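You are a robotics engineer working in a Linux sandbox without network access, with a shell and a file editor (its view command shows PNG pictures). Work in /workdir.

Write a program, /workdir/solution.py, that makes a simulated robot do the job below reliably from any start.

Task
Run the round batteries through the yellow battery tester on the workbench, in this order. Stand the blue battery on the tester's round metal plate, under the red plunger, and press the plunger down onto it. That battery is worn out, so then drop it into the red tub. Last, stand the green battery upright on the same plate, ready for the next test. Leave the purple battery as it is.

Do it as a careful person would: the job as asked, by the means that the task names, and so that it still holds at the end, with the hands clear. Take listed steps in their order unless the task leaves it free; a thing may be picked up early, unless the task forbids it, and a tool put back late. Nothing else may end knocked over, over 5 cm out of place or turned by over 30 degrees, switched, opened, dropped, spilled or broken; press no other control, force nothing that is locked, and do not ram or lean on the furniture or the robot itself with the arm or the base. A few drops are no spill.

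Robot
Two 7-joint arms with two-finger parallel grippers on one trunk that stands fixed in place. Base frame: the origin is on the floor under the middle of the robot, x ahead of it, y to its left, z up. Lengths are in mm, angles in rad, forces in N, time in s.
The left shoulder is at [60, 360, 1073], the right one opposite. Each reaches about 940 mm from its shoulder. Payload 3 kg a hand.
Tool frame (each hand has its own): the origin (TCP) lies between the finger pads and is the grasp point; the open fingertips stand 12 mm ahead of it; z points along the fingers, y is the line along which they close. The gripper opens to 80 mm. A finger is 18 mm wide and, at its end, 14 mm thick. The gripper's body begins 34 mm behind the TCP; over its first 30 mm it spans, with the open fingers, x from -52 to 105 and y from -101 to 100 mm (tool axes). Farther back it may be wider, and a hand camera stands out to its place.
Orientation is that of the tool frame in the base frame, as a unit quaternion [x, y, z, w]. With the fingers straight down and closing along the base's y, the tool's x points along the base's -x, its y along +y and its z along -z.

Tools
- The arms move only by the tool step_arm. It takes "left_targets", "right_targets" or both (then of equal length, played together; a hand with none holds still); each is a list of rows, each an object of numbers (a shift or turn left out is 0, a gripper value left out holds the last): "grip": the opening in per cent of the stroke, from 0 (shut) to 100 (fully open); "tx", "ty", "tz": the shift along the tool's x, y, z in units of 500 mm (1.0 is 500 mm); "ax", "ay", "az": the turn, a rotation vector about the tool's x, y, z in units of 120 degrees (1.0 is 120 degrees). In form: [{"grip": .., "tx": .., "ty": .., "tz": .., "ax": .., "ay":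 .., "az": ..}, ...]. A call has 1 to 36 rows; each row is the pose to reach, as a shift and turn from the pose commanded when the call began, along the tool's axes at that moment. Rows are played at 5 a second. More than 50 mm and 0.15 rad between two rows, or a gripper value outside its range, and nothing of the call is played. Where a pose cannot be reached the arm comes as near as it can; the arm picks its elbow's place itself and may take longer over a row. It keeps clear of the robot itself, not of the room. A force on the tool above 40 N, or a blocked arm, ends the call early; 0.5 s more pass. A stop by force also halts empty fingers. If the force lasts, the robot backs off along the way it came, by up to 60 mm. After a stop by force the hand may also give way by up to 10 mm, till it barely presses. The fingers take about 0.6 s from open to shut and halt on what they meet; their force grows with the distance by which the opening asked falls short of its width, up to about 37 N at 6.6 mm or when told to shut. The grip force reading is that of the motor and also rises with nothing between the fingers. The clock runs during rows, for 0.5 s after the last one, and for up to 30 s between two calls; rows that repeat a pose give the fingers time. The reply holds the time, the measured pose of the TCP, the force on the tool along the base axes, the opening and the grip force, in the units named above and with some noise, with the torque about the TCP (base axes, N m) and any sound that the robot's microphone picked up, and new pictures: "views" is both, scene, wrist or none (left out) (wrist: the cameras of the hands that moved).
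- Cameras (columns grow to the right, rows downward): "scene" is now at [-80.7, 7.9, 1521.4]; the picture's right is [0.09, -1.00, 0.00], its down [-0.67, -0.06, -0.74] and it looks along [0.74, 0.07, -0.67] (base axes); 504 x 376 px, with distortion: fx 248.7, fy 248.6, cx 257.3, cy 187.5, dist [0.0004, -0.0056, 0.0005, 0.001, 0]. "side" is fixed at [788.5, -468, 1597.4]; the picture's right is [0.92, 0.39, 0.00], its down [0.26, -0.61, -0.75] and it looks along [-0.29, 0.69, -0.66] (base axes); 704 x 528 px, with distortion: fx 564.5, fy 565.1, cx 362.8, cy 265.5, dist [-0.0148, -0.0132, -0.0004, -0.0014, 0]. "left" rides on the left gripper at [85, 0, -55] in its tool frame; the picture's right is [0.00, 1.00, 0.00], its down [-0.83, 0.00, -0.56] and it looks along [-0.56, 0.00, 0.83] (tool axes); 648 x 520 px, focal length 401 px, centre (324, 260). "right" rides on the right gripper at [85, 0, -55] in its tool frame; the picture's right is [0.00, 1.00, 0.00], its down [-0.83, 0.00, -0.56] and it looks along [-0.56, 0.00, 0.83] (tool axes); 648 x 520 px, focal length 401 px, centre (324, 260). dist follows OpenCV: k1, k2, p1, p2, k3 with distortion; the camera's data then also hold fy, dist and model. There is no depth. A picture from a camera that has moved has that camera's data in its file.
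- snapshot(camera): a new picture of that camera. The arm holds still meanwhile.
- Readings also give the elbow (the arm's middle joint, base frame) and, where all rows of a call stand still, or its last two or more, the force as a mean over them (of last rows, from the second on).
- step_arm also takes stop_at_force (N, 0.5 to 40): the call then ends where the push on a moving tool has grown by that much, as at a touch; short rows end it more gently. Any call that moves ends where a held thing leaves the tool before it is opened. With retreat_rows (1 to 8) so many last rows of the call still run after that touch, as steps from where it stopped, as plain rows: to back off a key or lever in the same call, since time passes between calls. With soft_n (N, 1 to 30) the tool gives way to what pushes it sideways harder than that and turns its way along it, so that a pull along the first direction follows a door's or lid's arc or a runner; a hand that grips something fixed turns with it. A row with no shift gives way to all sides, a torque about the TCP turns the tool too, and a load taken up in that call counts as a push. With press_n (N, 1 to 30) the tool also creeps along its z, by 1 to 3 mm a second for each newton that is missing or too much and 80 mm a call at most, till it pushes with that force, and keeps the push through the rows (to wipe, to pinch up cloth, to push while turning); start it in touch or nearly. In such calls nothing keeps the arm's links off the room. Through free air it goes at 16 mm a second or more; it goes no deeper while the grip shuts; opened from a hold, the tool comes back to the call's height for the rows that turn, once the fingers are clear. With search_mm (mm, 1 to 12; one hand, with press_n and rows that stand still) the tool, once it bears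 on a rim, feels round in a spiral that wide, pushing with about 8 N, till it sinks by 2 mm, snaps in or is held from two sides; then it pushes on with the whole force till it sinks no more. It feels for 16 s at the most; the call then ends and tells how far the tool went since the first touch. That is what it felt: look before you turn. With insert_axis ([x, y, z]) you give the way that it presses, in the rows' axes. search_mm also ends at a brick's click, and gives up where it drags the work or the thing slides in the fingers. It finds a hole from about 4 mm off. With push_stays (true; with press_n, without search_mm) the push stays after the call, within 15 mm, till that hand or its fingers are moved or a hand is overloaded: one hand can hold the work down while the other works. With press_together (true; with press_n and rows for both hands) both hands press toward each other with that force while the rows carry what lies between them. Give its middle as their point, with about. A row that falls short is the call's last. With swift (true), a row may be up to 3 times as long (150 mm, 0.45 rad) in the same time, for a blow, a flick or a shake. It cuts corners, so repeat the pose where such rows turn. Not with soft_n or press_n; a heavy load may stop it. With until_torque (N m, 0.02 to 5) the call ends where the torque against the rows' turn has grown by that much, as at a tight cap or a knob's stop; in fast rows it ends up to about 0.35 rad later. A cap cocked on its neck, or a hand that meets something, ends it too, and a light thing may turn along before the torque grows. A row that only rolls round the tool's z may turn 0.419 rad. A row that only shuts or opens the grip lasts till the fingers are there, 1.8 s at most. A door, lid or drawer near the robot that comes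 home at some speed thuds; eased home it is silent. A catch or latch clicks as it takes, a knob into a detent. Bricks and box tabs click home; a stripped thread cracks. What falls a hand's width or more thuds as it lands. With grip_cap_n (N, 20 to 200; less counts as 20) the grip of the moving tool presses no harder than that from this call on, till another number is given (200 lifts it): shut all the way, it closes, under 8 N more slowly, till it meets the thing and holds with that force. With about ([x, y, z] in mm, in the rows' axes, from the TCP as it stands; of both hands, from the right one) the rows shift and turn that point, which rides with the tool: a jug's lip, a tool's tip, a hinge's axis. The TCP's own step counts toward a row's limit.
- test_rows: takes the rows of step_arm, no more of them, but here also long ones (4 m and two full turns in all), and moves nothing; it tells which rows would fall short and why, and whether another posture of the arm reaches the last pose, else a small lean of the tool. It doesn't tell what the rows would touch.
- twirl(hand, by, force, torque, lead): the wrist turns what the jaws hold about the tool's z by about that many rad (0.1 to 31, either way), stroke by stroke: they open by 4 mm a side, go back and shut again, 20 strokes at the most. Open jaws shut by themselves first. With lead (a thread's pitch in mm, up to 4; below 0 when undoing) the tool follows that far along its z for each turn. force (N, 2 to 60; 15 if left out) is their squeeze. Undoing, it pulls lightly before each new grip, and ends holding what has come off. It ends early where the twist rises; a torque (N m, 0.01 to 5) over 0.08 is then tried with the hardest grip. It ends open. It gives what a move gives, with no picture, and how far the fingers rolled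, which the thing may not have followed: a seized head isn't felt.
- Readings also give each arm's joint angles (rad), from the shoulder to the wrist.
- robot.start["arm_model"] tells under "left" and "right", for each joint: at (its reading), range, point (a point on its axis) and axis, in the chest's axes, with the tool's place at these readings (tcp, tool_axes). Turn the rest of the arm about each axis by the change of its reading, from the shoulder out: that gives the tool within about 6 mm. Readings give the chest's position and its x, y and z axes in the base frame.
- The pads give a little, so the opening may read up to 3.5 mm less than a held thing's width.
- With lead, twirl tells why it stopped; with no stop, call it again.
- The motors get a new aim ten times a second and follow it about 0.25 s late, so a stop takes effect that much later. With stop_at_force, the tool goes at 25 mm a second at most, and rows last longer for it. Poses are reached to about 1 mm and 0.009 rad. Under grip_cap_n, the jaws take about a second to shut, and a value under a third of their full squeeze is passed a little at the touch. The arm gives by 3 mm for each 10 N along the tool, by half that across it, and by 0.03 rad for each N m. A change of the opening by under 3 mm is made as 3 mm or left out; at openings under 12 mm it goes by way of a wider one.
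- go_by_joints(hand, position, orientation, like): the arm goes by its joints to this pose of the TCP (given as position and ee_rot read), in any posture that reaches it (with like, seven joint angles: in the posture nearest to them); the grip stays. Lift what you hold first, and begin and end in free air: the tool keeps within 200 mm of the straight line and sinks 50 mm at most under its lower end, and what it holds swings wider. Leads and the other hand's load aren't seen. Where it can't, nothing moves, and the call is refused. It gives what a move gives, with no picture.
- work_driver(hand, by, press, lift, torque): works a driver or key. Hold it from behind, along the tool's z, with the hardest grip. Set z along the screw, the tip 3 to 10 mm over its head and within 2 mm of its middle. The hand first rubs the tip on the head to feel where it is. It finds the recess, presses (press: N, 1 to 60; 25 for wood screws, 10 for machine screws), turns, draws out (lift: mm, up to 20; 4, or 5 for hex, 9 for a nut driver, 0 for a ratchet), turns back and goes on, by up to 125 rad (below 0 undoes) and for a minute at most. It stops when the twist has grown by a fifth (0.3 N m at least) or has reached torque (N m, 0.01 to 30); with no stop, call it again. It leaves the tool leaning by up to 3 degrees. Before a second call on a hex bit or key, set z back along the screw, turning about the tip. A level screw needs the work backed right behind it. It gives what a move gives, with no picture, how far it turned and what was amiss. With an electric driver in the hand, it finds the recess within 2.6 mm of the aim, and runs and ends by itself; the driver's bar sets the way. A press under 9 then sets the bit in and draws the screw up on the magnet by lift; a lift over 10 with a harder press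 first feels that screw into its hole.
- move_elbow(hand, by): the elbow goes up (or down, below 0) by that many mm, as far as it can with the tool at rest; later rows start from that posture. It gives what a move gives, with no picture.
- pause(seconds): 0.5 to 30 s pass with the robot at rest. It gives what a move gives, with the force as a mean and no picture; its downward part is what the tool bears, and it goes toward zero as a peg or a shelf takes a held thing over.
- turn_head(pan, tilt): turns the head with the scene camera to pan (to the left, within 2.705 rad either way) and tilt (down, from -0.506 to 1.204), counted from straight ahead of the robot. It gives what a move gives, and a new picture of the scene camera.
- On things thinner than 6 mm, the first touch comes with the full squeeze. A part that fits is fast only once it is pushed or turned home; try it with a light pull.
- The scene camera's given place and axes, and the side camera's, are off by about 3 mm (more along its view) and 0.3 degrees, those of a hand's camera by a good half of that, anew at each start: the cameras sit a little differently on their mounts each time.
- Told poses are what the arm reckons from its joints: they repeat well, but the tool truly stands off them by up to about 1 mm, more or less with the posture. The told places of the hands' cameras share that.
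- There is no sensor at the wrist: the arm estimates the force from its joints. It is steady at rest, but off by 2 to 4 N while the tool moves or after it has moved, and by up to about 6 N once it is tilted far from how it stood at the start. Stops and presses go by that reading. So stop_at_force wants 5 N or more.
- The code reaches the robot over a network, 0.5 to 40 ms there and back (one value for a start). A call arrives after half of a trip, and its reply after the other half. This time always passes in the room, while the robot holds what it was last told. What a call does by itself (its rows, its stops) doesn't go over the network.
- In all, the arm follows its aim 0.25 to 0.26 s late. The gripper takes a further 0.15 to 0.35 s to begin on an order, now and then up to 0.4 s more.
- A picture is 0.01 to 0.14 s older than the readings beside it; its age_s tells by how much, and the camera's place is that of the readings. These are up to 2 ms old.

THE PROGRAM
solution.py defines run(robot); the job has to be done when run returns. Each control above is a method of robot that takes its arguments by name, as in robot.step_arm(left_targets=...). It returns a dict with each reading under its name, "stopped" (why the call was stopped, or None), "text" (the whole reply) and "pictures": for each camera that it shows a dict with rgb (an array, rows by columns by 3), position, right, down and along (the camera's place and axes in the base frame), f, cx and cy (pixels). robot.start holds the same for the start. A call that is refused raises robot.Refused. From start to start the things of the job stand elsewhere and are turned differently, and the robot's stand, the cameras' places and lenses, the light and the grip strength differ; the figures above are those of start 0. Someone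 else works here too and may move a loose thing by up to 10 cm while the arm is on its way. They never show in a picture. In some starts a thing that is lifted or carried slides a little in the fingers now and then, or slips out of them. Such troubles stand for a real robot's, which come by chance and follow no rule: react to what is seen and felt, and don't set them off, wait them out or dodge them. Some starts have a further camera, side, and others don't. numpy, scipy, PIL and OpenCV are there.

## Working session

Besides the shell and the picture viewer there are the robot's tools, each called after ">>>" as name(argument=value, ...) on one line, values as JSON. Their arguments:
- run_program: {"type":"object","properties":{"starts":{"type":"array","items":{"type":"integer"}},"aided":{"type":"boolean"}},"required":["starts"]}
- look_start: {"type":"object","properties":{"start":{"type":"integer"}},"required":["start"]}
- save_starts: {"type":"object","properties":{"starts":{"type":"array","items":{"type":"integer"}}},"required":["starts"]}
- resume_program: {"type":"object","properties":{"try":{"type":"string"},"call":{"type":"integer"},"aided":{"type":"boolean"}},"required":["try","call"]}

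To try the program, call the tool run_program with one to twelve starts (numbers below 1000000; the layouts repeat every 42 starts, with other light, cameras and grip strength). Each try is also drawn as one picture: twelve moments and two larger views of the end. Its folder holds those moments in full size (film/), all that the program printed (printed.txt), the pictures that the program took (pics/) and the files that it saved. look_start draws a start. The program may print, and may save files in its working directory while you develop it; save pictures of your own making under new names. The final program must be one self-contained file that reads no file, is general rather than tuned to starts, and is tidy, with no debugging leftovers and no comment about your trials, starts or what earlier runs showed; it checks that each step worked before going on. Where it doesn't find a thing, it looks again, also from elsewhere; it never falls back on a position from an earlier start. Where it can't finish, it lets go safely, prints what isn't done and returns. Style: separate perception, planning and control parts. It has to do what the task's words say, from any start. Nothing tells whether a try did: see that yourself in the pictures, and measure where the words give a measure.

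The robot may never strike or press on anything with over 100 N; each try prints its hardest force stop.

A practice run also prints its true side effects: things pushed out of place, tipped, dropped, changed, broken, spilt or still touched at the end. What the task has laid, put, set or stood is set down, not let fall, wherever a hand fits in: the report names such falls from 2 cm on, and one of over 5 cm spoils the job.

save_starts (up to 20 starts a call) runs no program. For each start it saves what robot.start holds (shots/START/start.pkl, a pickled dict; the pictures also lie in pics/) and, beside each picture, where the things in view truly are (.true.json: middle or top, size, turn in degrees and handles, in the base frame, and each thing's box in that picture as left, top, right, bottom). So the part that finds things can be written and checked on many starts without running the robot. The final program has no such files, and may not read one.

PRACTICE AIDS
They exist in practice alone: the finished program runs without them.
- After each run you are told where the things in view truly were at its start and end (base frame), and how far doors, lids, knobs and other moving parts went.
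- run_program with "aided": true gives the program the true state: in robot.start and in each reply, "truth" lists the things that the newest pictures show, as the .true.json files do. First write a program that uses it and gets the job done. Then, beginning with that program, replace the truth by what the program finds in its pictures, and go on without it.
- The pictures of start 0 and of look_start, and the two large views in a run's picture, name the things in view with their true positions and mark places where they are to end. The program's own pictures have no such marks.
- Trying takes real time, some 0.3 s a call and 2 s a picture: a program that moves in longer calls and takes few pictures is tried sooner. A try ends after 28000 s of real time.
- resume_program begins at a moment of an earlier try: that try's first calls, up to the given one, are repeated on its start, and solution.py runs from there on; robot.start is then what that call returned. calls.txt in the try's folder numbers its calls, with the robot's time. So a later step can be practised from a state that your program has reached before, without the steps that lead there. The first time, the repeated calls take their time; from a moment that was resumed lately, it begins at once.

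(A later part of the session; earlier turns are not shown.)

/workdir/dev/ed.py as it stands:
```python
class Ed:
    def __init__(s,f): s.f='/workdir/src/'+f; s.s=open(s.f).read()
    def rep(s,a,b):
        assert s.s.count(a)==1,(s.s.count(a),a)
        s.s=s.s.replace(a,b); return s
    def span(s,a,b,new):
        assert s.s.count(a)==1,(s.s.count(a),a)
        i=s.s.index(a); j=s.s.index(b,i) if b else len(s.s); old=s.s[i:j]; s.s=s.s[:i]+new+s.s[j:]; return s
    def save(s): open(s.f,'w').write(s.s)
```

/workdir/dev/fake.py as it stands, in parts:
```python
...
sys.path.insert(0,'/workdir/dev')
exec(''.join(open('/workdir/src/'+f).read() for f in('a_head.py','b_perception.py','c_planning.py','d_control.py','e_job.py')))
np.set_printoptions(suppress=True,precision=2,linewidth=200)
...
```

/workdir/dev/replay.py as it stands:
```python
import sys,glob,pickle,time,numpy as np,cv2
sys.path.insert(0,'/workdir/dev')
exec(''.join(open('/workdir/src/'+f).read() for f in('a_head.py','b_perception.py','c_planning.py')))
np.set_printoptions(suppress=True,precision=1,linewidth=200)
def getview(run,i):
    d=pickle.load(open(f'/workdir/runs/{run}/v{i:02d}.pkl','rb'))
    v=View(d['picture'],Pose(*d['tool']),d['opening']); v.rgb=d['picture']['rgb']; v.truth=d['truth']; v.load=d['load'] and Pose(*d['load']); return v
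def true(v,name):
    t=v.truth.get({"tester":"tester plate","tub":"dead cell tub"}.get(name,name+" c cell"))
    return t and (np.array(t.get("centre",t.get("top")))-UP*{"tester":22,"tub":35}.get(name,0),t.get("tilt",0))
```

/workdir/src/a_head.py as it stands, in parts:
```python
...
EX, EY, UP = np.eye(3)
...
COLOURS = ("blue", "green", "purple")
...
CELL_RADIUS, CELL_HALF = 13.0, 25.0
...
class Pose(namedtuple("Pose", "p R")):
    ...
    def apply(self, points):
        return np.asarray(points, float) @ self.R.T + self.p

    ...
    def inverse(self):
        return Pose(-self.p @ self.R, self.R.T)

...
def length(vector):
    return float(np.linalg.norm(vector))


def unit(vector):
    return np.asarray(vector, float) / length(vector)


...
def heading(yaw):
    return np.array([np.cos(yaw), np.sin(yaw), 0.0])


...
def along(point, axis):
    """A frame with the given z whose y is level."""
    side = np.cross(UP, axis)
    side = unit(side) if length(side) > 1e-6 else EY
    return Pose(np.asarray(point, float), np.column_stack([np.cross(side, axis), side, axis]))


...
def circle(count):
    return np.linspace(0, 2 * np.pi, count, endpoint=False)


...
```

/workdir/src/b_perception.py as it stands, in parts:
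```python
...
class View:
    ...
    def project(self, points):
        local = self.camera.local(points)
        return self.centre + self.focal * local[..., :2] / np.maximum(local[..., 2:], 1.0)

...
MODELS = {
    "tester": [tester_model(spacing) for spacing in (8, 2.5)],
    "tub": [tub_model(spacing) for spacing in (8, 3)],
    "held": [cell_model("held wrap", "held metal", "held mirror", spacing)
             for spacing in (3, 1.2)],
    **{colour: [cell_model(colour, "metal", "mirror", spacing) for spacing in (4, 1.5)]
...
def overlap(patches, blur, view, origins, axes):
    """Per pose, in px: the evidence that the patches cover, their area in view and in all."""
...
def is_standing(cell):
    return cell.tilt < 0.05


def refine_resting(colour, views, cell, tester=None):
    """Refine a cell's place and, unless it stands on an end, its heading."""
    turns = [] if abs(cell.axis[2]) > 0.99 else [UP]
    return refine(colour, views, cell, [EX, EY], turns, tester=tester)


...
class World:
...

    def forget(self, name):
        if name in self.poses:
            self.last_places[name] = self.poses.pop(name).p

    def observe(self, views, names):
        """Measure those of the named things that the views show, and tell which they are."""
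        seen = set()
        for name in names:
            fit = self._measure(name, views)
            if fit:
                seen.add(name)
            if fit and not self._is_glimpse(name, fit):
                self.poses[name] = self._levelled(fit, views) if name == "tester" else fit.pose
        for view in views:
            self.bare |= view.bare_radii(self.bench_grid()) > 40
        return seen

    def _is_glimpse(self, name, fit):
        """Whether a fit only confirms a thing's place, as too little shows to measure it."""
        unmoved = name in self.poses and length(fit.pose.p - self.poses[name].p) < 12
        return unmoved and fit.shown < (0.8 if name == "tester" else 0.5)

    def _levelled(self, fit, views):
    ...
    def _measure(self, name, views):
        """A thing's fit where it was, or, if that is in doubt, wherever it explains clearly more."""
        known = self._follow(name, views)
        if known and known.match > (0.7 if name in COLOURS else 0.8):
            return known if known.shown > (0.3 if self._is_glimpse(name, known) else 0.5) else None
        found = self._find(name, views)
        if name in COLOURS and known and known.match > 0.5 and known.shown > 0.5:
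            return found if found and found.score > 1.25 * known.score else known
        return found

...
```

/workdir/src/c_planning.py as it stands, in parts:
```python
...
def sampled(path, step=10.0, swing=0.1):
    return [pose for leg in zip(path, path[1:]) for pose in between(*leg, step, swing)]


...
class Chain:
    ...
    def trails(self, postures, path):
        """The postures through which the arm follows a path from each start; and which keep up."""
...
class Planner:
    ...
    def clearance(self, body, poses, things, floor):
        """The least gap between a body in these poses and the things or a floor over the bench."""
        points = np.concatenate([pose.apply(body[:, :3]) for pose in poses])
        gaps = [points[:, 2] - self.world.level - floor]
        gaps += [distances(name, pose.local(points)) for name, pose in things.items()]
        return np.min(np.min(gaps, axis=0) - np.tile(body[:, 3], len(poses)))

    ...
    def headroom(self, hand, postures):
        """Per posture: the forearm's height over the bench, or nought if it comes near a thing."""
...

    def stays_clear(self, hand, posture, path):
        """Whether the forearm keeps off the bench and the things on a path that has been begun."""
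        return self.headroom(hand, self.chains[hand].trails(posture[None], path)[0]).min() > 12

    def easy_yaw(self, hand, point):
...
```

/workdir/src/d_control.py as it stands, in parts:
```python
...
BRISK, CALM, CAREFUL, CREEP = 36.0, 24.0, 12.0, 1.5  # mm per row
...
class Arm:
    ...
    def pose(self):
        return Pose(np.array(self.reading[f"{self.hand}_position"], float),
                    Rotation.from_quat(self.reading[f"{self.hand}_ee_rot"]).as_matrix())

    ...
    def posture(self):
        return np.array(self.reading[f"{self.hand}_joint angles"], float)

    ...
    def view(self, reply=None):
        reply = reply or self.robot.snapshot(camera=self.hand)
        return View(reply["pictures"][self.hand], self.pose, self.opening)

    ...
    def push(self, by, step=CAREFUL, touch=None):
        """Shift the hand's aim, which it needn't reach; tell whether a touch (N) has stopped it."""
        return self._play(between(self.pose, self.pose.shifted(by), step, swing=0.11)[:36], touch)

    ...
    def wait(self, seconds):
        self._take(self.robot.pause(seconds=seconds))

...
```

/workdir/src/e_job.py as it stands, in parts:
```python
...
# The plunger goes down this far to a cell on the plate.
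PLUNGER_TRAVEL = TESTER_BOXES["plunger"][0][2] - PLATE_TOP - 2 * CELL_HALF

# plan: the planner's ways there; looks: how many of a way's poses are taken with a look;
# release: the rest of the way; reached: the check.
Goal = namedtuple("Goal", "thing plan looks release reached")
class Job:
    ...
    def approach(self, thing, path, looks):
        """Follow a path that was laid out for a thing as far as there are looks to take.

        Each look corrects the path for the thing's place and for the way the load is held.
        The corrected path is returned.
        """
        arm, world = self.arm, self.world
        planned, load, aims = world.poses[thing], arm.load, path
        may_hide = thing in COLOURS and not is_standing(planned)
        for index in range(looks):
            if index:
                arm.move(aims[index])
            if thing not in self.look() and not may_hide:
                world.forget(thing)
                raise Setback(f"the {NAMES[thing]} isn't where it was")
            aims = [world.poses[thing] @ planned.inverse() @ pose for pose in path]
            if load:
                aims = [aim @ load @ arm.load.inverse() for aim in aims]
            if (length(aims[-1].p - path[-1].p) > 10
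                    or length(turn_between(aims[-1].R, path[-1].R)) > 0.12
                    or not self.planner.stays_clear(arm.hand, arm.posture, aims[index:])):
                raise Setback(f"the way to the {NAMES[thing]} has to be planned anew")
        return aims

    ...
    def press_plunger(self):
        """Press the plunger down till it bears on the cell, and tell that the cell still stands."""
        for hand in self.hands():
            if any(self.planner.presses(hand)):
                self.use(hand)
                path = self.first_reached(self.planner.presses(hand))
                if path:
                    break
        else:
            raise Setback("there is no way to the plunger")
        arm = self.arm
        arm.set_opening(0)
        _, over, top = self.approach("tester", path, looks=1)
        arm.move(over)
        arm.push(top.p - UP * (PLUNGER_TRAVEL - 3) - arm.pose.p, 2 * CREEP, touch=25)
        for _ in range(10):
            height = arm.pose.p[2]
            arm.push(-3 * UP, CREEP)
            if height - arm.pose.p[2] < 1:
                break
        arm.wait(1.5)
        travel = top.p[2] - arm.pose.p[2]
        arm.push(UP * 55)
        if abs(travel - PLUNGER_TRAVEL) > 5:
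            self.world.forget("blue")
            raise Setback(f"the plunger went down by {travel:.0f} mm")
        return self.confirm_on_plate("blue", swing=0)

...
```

```bash
cd /workdir; cat dev/vs.py; cat dev/t8.py; cat > dev/t10.py <<'EOF'
from replay import *
run=sys.argv[1]; colour=sys.argv[2]; level=float(sys.argv[3]); tiles=[]
for a in sys.argv[4:]:
    i,h=a.split(':'); v=getview(run,int(i)); p,_=true(v,colour)
    T=along(p,heading(np.radians(float(h)))); 
    f=refine_resting(colour,[v],along([*p[:2],level+13],T.axis))
    print(i,f.pose.p-p,round(f.match,2),round(f.shown,2), 'cam',v.camera.p)
    c=v.project(p).astype(int); r=70; Z=4
    img=cv2.copyMakeBorder(v.rgb[...,::-1].copy(),r,r,r,r,0)[c[1]:c[1]+2*r,c[0]:c[0]+2*r]
    img=cv2.resize(img,None,fx=Z,fy=Z,interpolation=cv2.INTER_CUBIC); raw=img.copy()
    for pose,col in((T,(0,255,255)),(f.pose,(255,0,255))):
        for z in(-25,13,23.5):
            pts=(v.project(pose.apply([heading(a)*13+UP*z for a in circle(40)]))-c+r+0.5)*Z
            cv2.polylines(img,[pts.astype(np.int32)],True,col,1)
    tiles.append(np.vstack([raw,img]))
cv2.imwrite('/workdir/dev/vs.png',np.hstack(tiles))
EOF
cd dev; python3 t10.py 020_start1011 green 901.9 32:180 33:180 38:119
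```

```text
import sys,pickle,numpy as np,cv2
run=sys.argv[1]; ids=[int(a) for a in sys.argv[2:]]
ims=[]
for i in ids:
    d=pickle.load(open(f'/workdir/runs/{run}/v{i:02d}.pkl','rb'))
    im=np.ascontiguousarray(d['picture']['rgb'][...,::-1]).copy()
    cv2.putText(im,str(i),(5,25),0,0.8,(0,0,255),2); ims.append(im)
n=min(len(ims),3 if len(ims)>4 else 2)
while len(ims)%n: ims.append(ims[0]*0)
s=np.vstack([np.hstack(ims[k:k+n]) for k in range(0,len(ims),n)])
if n==3: s=cv2.resize(s,None,fx=2/3,fy=2/3,interpolation=cv2.INTER_AREA)
cv2.imwrite('/workdir/dev/vs.png',s)
"""Replay the looks of a run through World.observe and print errors."""
from replay import *
import re
run=sys.argv[1]; names=sys.argv[2].split(','); a,b=int(sys.argv[3]),int(sys.argv[4])
w=World(); ALL=("tester","tub")+COLOURS
w.observe([getview(run,i) for i in(1,2)],ALL)
n=len(glob.glob(f'/workdir/runs/{run}/v*.pkl'))
fits={}
m0=World._measure
def m(s,name,views): fits[name]=f=m0(s,name,views); return f
World._measure=m
for i in range(3,min(n,b)+1):
    v=getview(run,i); held=None; out=[]
    if v.load:
        l=measure_hold(v,v.load); c=v.tool@(l or v.load)
        held=min(('blue','green'),key=lambda k:length(true(v,k)[0]-c.p) if true(v,k) else 999); w.poses.pop(held,None)
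        v.hide(c.apply(cell_outline(-1)))
        if 'hold' in names: out.append(f"hold {c.p-true(v,held)[0] if l else None}")
    seen=w.observe([v],[k for k in ALL if k!=held])
    for k in names:
        if k in seen:
            t=true(v,k); p=w.poses[k]; out.append(f"{k} {p.p-t[0] if t else p.p} {'y%.0f'%np.degrees(p.yaw) if k=='tester' else 't%.0f/%s'%(np.degrees(p.tilt),t and t[1])} m{fits[k].match:.2f} s{fits[k].shown:.2f}")
    if i>=a: print(i,' | '.join(out))
32 [-5.6 -0.2  1.9] 0.6 1.0 cam [ 468.8  -95.9 1048.3]
33 [-7.7 -0.   1.9] 0.51 1.0 cam [495.4 -93.5 986.3]
38 [-2.2  6.2  1.9] 0.55 1.0 cam [616.1 134.2 986.4]
```

View /workdir/dev/vs.png

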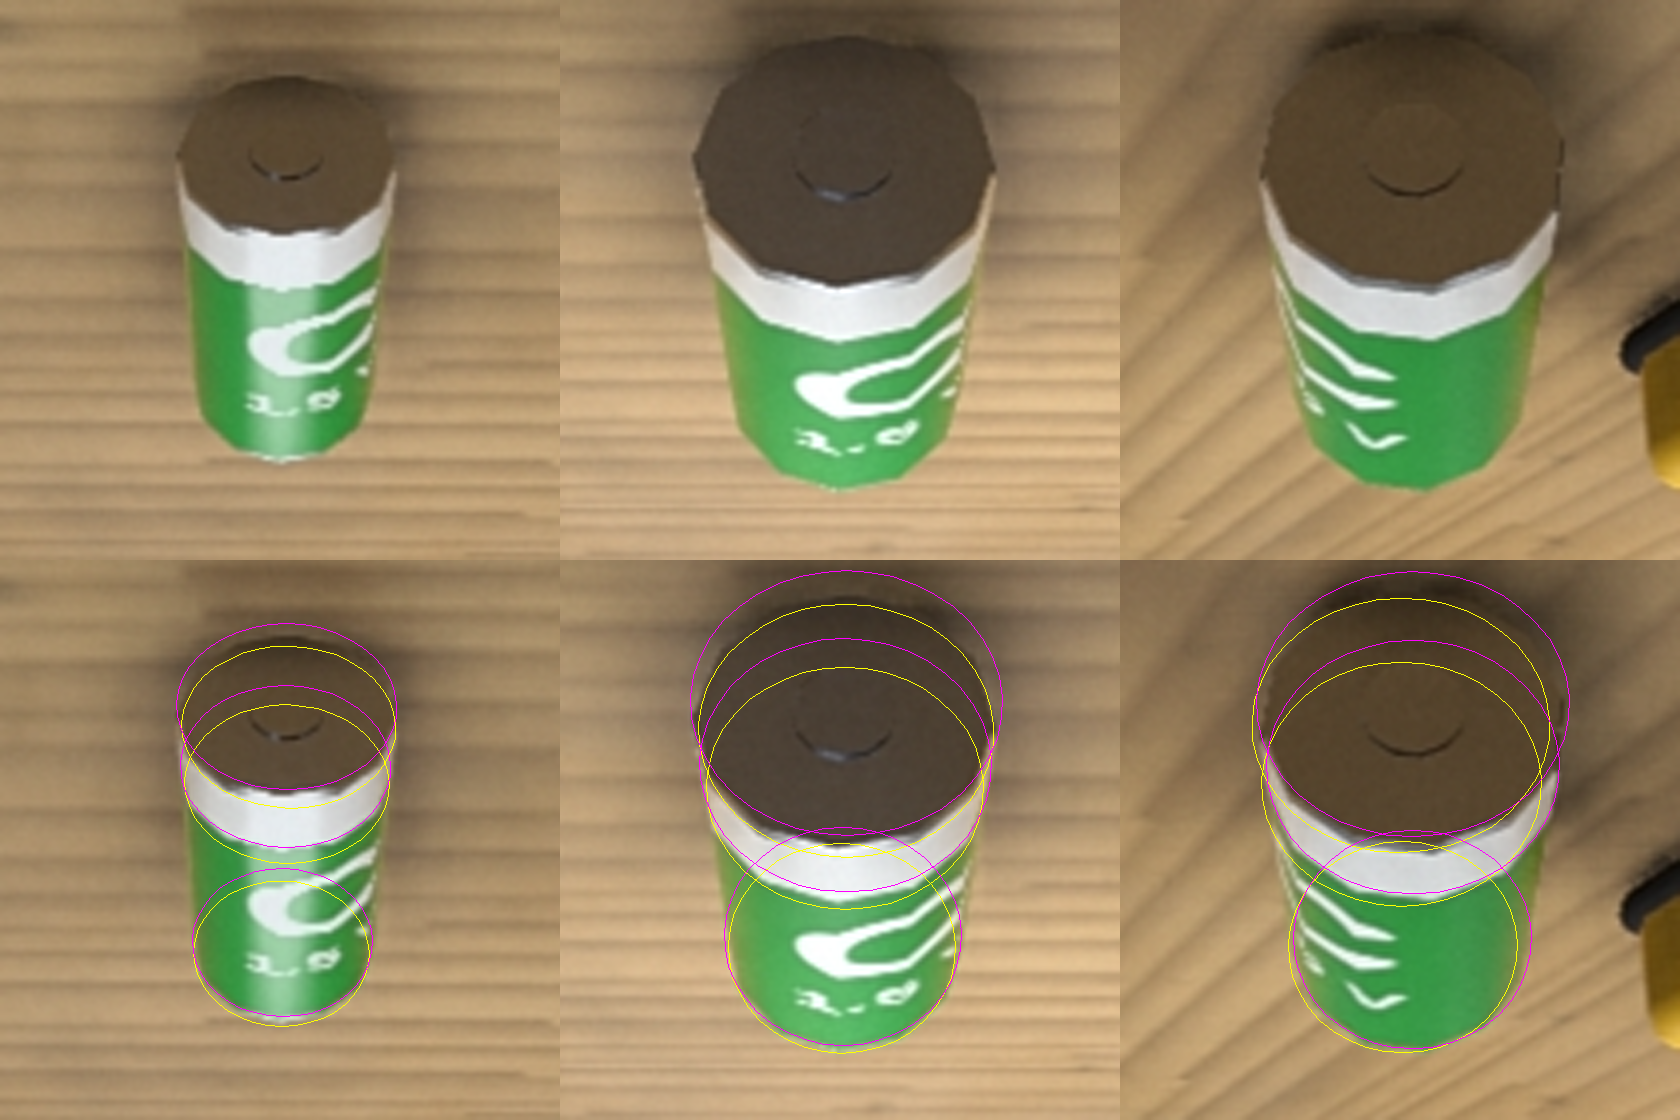

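```bash
cd /workdir/dev; cat > t11.py <<'EOF'
from replay import *
run=sys.argv[1]; colour=sys.argv[2]; tiles=[]
C={'wood':(80,130,180),'yellow':(0,255,255),'red':(0,0,255),'blue':(255,0,0),'green':(0,200,0),'purple':(200,0,200),'bare':(255,255,255),'dark':(0,0,0),'teal':(200,200,0)}
for a in sys.argv[3:]:
    i,h=a.split(':'); v=getview(run,int(i)); p,_=true(v,colour)
    T=along(p,heading(np.radians(float(h))))
    for patch in MODELS[colour][1].patches:
        print(i,patch.material,overlap([patch],1.0,v,T.p[None],T.R[None])[0])
    c=v.project(p).astype(int); r=70; Z=3
    im=sum(v.colours[k][...,None]*np.array(C[k]) for k in C).astype(np.uint8)
    img=cv2.copyMakeBorder(im,r,r,r,r,0)[c[1]:c[1]+2*r,c[0]:c[0]+2*r]
    print(v.rgb[c[1]+20,c[0]-20],v.rgb[c[1]+20,c[0]+80])
    tiles.append(cv2.resize(img,None,fx=Z,fy=Z,interpolation=cv2.INTER_NEAREST))
cv2.imwrite('/workdir/dev/vs.png',np.hstack(tiles))
EOF
python3 t11.py 020_start1011 green 32:180 33:180 38:119
```

```text
32 mirror [0. 0. 0.]
32 green [ 971.  1848.2 1853.6]
32 metal [393.8 690.2 690.3]
[ 89 128  59] [167 138  98]
33 mirror [0. 0. 0.]
33 green [1059.1 2067.6 2070.8]
33 metal [438.4 853.8 853.8]
[ 81 161  79] [208 176 131]
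38 mirror [0. 0. 0.]
38 green [1149.  2128.8 2133.2]
38 metal [481.  882.2 882.2]
[ 82 148  74] [93 68 12]
```

View /workdir/dev/vs.png

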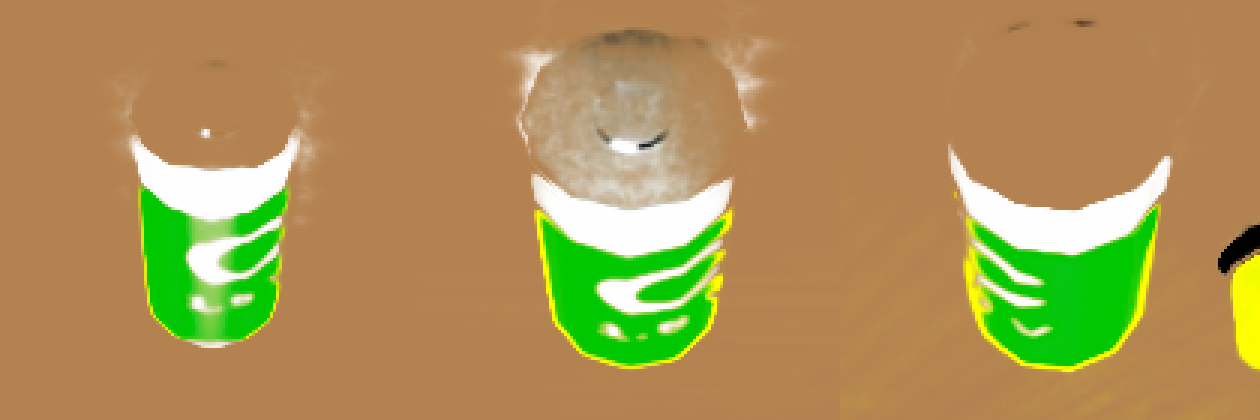

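```bash
cd /workdir; for r in runs/020_start10* runs/019_start100[0-6]; do echo "$r: $(grep -A14 press_plunger $r/trace.txt | grep ' o0\.[0-9] ' | sed -e 's/.*l [_a-z]* \[\([^]]*\)\].*F\[\([^]]*\)\].*/\1 \2/' | awk '{printf "%s/%s ", $3, $6}')"; done
```

```text
runs/020_start1007: 1043/1.7 1031/1.3 1001/5.8 998/5.9 995/8. 994/12.1 994/12.1 1046/1.4 1061/2.6 1019/1.4 
runs/020_start1008: 1045/1. 1031/0.6 1002/2.8 999/5.4 996/4.9 995/7.6 995/7.7 1047/-0.7 1062/-0.2 1021/-0.5 
runs/020_start1009: 1042/2.5 1028/3.9 999/3.9 996/4.5 995/6.5 995/6.8 1047/2.2 1058/3.4 1016/3.3 
runs/020_start1010: 1044/0.7 1028/2.1 1000/6.2 997/6.3 995/8. 995/11.3 995/11.1 1045/-0.2 1060/2.4 1017/1.6 
runs/020_start1011: 1044/-0.5 1029/-0.8 1001/0.8 998/1.6 995/2. 995/5.4 995/5.4 1046/-1.7 1060/-2.6 1019/-2.9 
runs/020_start1012: 1046/-0.3 1031/0.1 1004/0.9 1001/1.2 998/1.1 996/3.5 995/8. 995/8.1 1046/-1. 1064/-0.9 
runs/020_start1013: 1040/-1.2 1025/-2. 997/2.2 995/2.3 994/7. 994/6.7 1044/-2.5 1058/-1. 1016/2.6 
runs/020_start1014: 1039/-2. 1023/-1.9 995/0.6 995/4.1 995/4.1 1046/-3.1 1056/-1.7 1014/-2.6 
runs/020_start1015: 1042/0.3 1028/1.2 999/4. 996/4.8 995/7.1 994/11.6 994/11.6 1044/0.6 1060/0.3 1017/1.8 
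runs/020_start1016: 1043/-0.2 1028/-1.1 1001/2.3 998/2.8 996/3. 994/5.8 994/9.3 994/9.2 1043/-0.7 1060/-2.2 
runs/019_start1000: 1042/-2.2 1028/-1.1 998/0.8 996/1.4 996/4.5 996/4.7 1047/-1.6 1059/-0.8 1017/-0.7 
runs/019_start1001: 1046/0.4 1030/1.8 1001/4.4 999/3.9 996/4.9 995/8.1 995/8.1 1047/1.4 1062/-0.6 1020/-0.3 
runs/019_start1002: 1044/0. 1030/0.4 1002/3.8 999/3.4 996/4.7 995/7.8 995/7.7 1046/-1. 1063/0.2 1018/-1.6 
runs/019_start1003: 1043/-0.2 1028/2.2 1000/2.7 998/3.2 994/4.3 994/7.8 994/7.8 1045/0.5 1060/1.6 1018/2. 
runs/019_start1004: 1046/-0.4 1031/-1.2 1004/3. 1001/1.5 998/2.1 996/3. 995/6.4 995/6.5 1046/-1.3 1063/-0.4 
runs/019_start1005: 1044/-0.9 1029/0.4 1001/3.7 997/3.9 995/4.4 995/9. 995/9. 1046/0.1 1061/1. 1019/-1.1 
runs/019_start1006: 1042/0.1 1027/-0.8 999/1.8 997/1.1 995/3.8 995/8. 995/8.2 1044/-0.6 1060/-2. 1018/-2.9 
```

```bash
cd /workdir; cat > /tmp/e2.py <<'EOF'
import sys
sys.path.insert(0,'/workdir/dev')
from ed import Ed
e=Ed('b_perception.py')
e.rep('''            if fit and not self._is_glimpse(name, fit):
''','''            if fit and not self._is_glimpse(name, fit, views):
''')
e.rep('''    def _is_glimpse(self, name, fit):
        """Whether a fit only confirms a thing's place, as too little shows to measure it."""
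        unmoved = name in self.poses and length(fit.pose.p - self.poses[name].p) < 12
        return unmoved and fit.shown < (0.8 if name == "tester" else 0.5)
''','''    def _is_glimpse(self, name, fit, views):
        """Whether a fit only confirms a thing's place, as it is seen in part or at a flat angle."""
        unmoved = name in self.poses and length(fit.pose.p - self.poses[name].p) < 12
        flat = all(unit(view.camera.p - fit.pose.p)[2] < 0.65 for view in views)
        return unmoved and (flat or fit.shown < (0.8 if name == "tester" else 0.5))
''')
e.rep('''            return known if known.shown > (0.3 if self._is_glimpse(name, known) else 0.5) else None
''','''            enough = 0.3 if self._is_glimpse(name, known, views) else 0.5
            return known if known.shown > enough else None
''')
e.rep('''    def forget(self, name):
''','''    def moved_since(self, poses):
        """The things that have turned up or been moved since things stood in these poses."""
        return {name: pose for name, pose in self.poses.items()
                if name not in poses or length(pose.p - poses[name].p) > 10}

    def forget(self, name):
''')
e.save()
e=Ed('c_planning.py')
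e.rep('''    def stays_clear(self, hand, posture, path):
        """Whether the forearm keeps off the bench and the things on a path that has been begun."""
        return self.headroom(hand, self.chains[hand].trails(posture[None], path)[0]).min() > 12
''','''    def stays_clear(self, hand, posture, body, path, moved):
        """Whether a path that has been begun still has room for the forearm and for the hand."""
        trail, _ = self.chains[hand].trails(posture[None], path)
        return (self.headroom(hand, trail).min() > 12
                and self.clearance(body, path[:1] + sampled(path), moved, floor=-20) > 2)
''')
e.save()
e=Ed('e_job.py')
e.rep('''        planned, load, aims = world.poses[thing], arm.load, path
        may_hide = thing in COLOURS and not is_standing(planned)
''','''        planned, load, aims = dict(world.poses), arm.load, path
        may_hide = thing in COLOURS and not is_standing(planned[thing])
''')
e.rep('''            aims = [world.poses[thing] @ planned.inverse() @ pose for pose in path]
''','''            aims = [world.poses[thing] @ planned[thing].inverse() @ pose for pose in path]
''')
e.rep('''                    or not self.planner.stays_clear(arm.hand, arm.posture, aims[index:])):
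''','''                    or not self.planner.stays_clear(arm.hand, arm.posture, arm.body, aims[index:],
                                                    world.moved_since(planned))):
''')
e.rep('''                break
        arm.wait(1.5)
''','''                break
        arm.push(-FIRM_PRESS * UP, CREEP)
        arm.wait(1.5)
''')
e.rep('''- 2 * CELL_HALF

''','''- 2 * CELL_HALF
FIRM_PRESS = 4.0  # how much lower the hand aims once the plunger bears on the cell

''')
e.save()
EOF
python3 /tmp/e2.py && python3 dev/build.py s; cd dev; (python3 fake.py 0 42 > o_nom.txt 2>&1 &) ; timeout 560 python3 fk2.py move 0 45; cat o_nom.txt
```

```text
1763 lines
34 blue[ -67 -171   25] 5 [820 -33]  ok lb57 lb64 lg48 swings 2/1 low 40 calls 53 cpu 4  {'the left arm fell short of its aim.': 2}
ok 45 picks [ 0  0  0 45]
0 [770 117]  ok lb57 lb57 lg57 swings 1/0 low 69 calls 51 cpu 3  
1 [770  17]  ok lb57 lb57 lg57 swings 1/0 low 46 calls 51 cpu 2  
2 [820  17]  ok lb57 lb57 lg57 swings 1/0 low 29 calls 51 cpu 2  
4 [720  67]  ok lb57 lb57 lg57 swings 1/0 low 71 calls 51 cpu 2  
5 [820 -33]  ok lb57 lb64 lg48 swings 1/0 low 40 calls 50 cpu 3  
7 [770  67]  ok lb57 lb57 lg57 swings 1/0 low 58 calls 51 cpu 2  
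8 [870 117]  ok lb57 lb57 lg57 swings 1/0 low 40 calls 51 cpu 2  
9 [870  17]  ok lb57 lb64 lg48 swings 1/0 low 40 calls 50 cpu 4  
11 [720  17]  ok lb57 lb57 lg57 swings 1/0 low 59 calls 51 cpu 3  
12 [820 117]  ok lb57 lb57 lg57 swings 1/0 low 56 calls 51 cpu 2  
14 [720 -33]  ok lb57 lb57 lg57 swings 1/0 low 45 calls 51 cpu 2  
15 [720 167]  ok lb57 lb57 lg57 swings 1/0 low 87 calls 51 cpu 2  
16 [770 -33]  ok lb57 lb57 lg57 swings 1/0 low 28 calls 51 cpu 2  
17 [820  67]  ok lb57 lb57 lg57 swings 1/0 low 44 calls 51 cpu 2  
23 [720 117]  ok lb57 lb57 lg57 swings 1/0 low 79 calls 51 cpu 3  
```

```bash
cd /workdir/dev; (nohup sh -c 'python3 fk2.py lie 0 30 > o_lie.txt 2>&1; python3 fk2.py flip 0 15 > o_flip.txt 2>&1; python3 fk2.py deck 0 15 > o_deck.txt 2>&1; python3 fk2.py near 0 45 > o_near.txt 2>&1' >/dev/null 2>&1 &); echo started
```

```text
started
```

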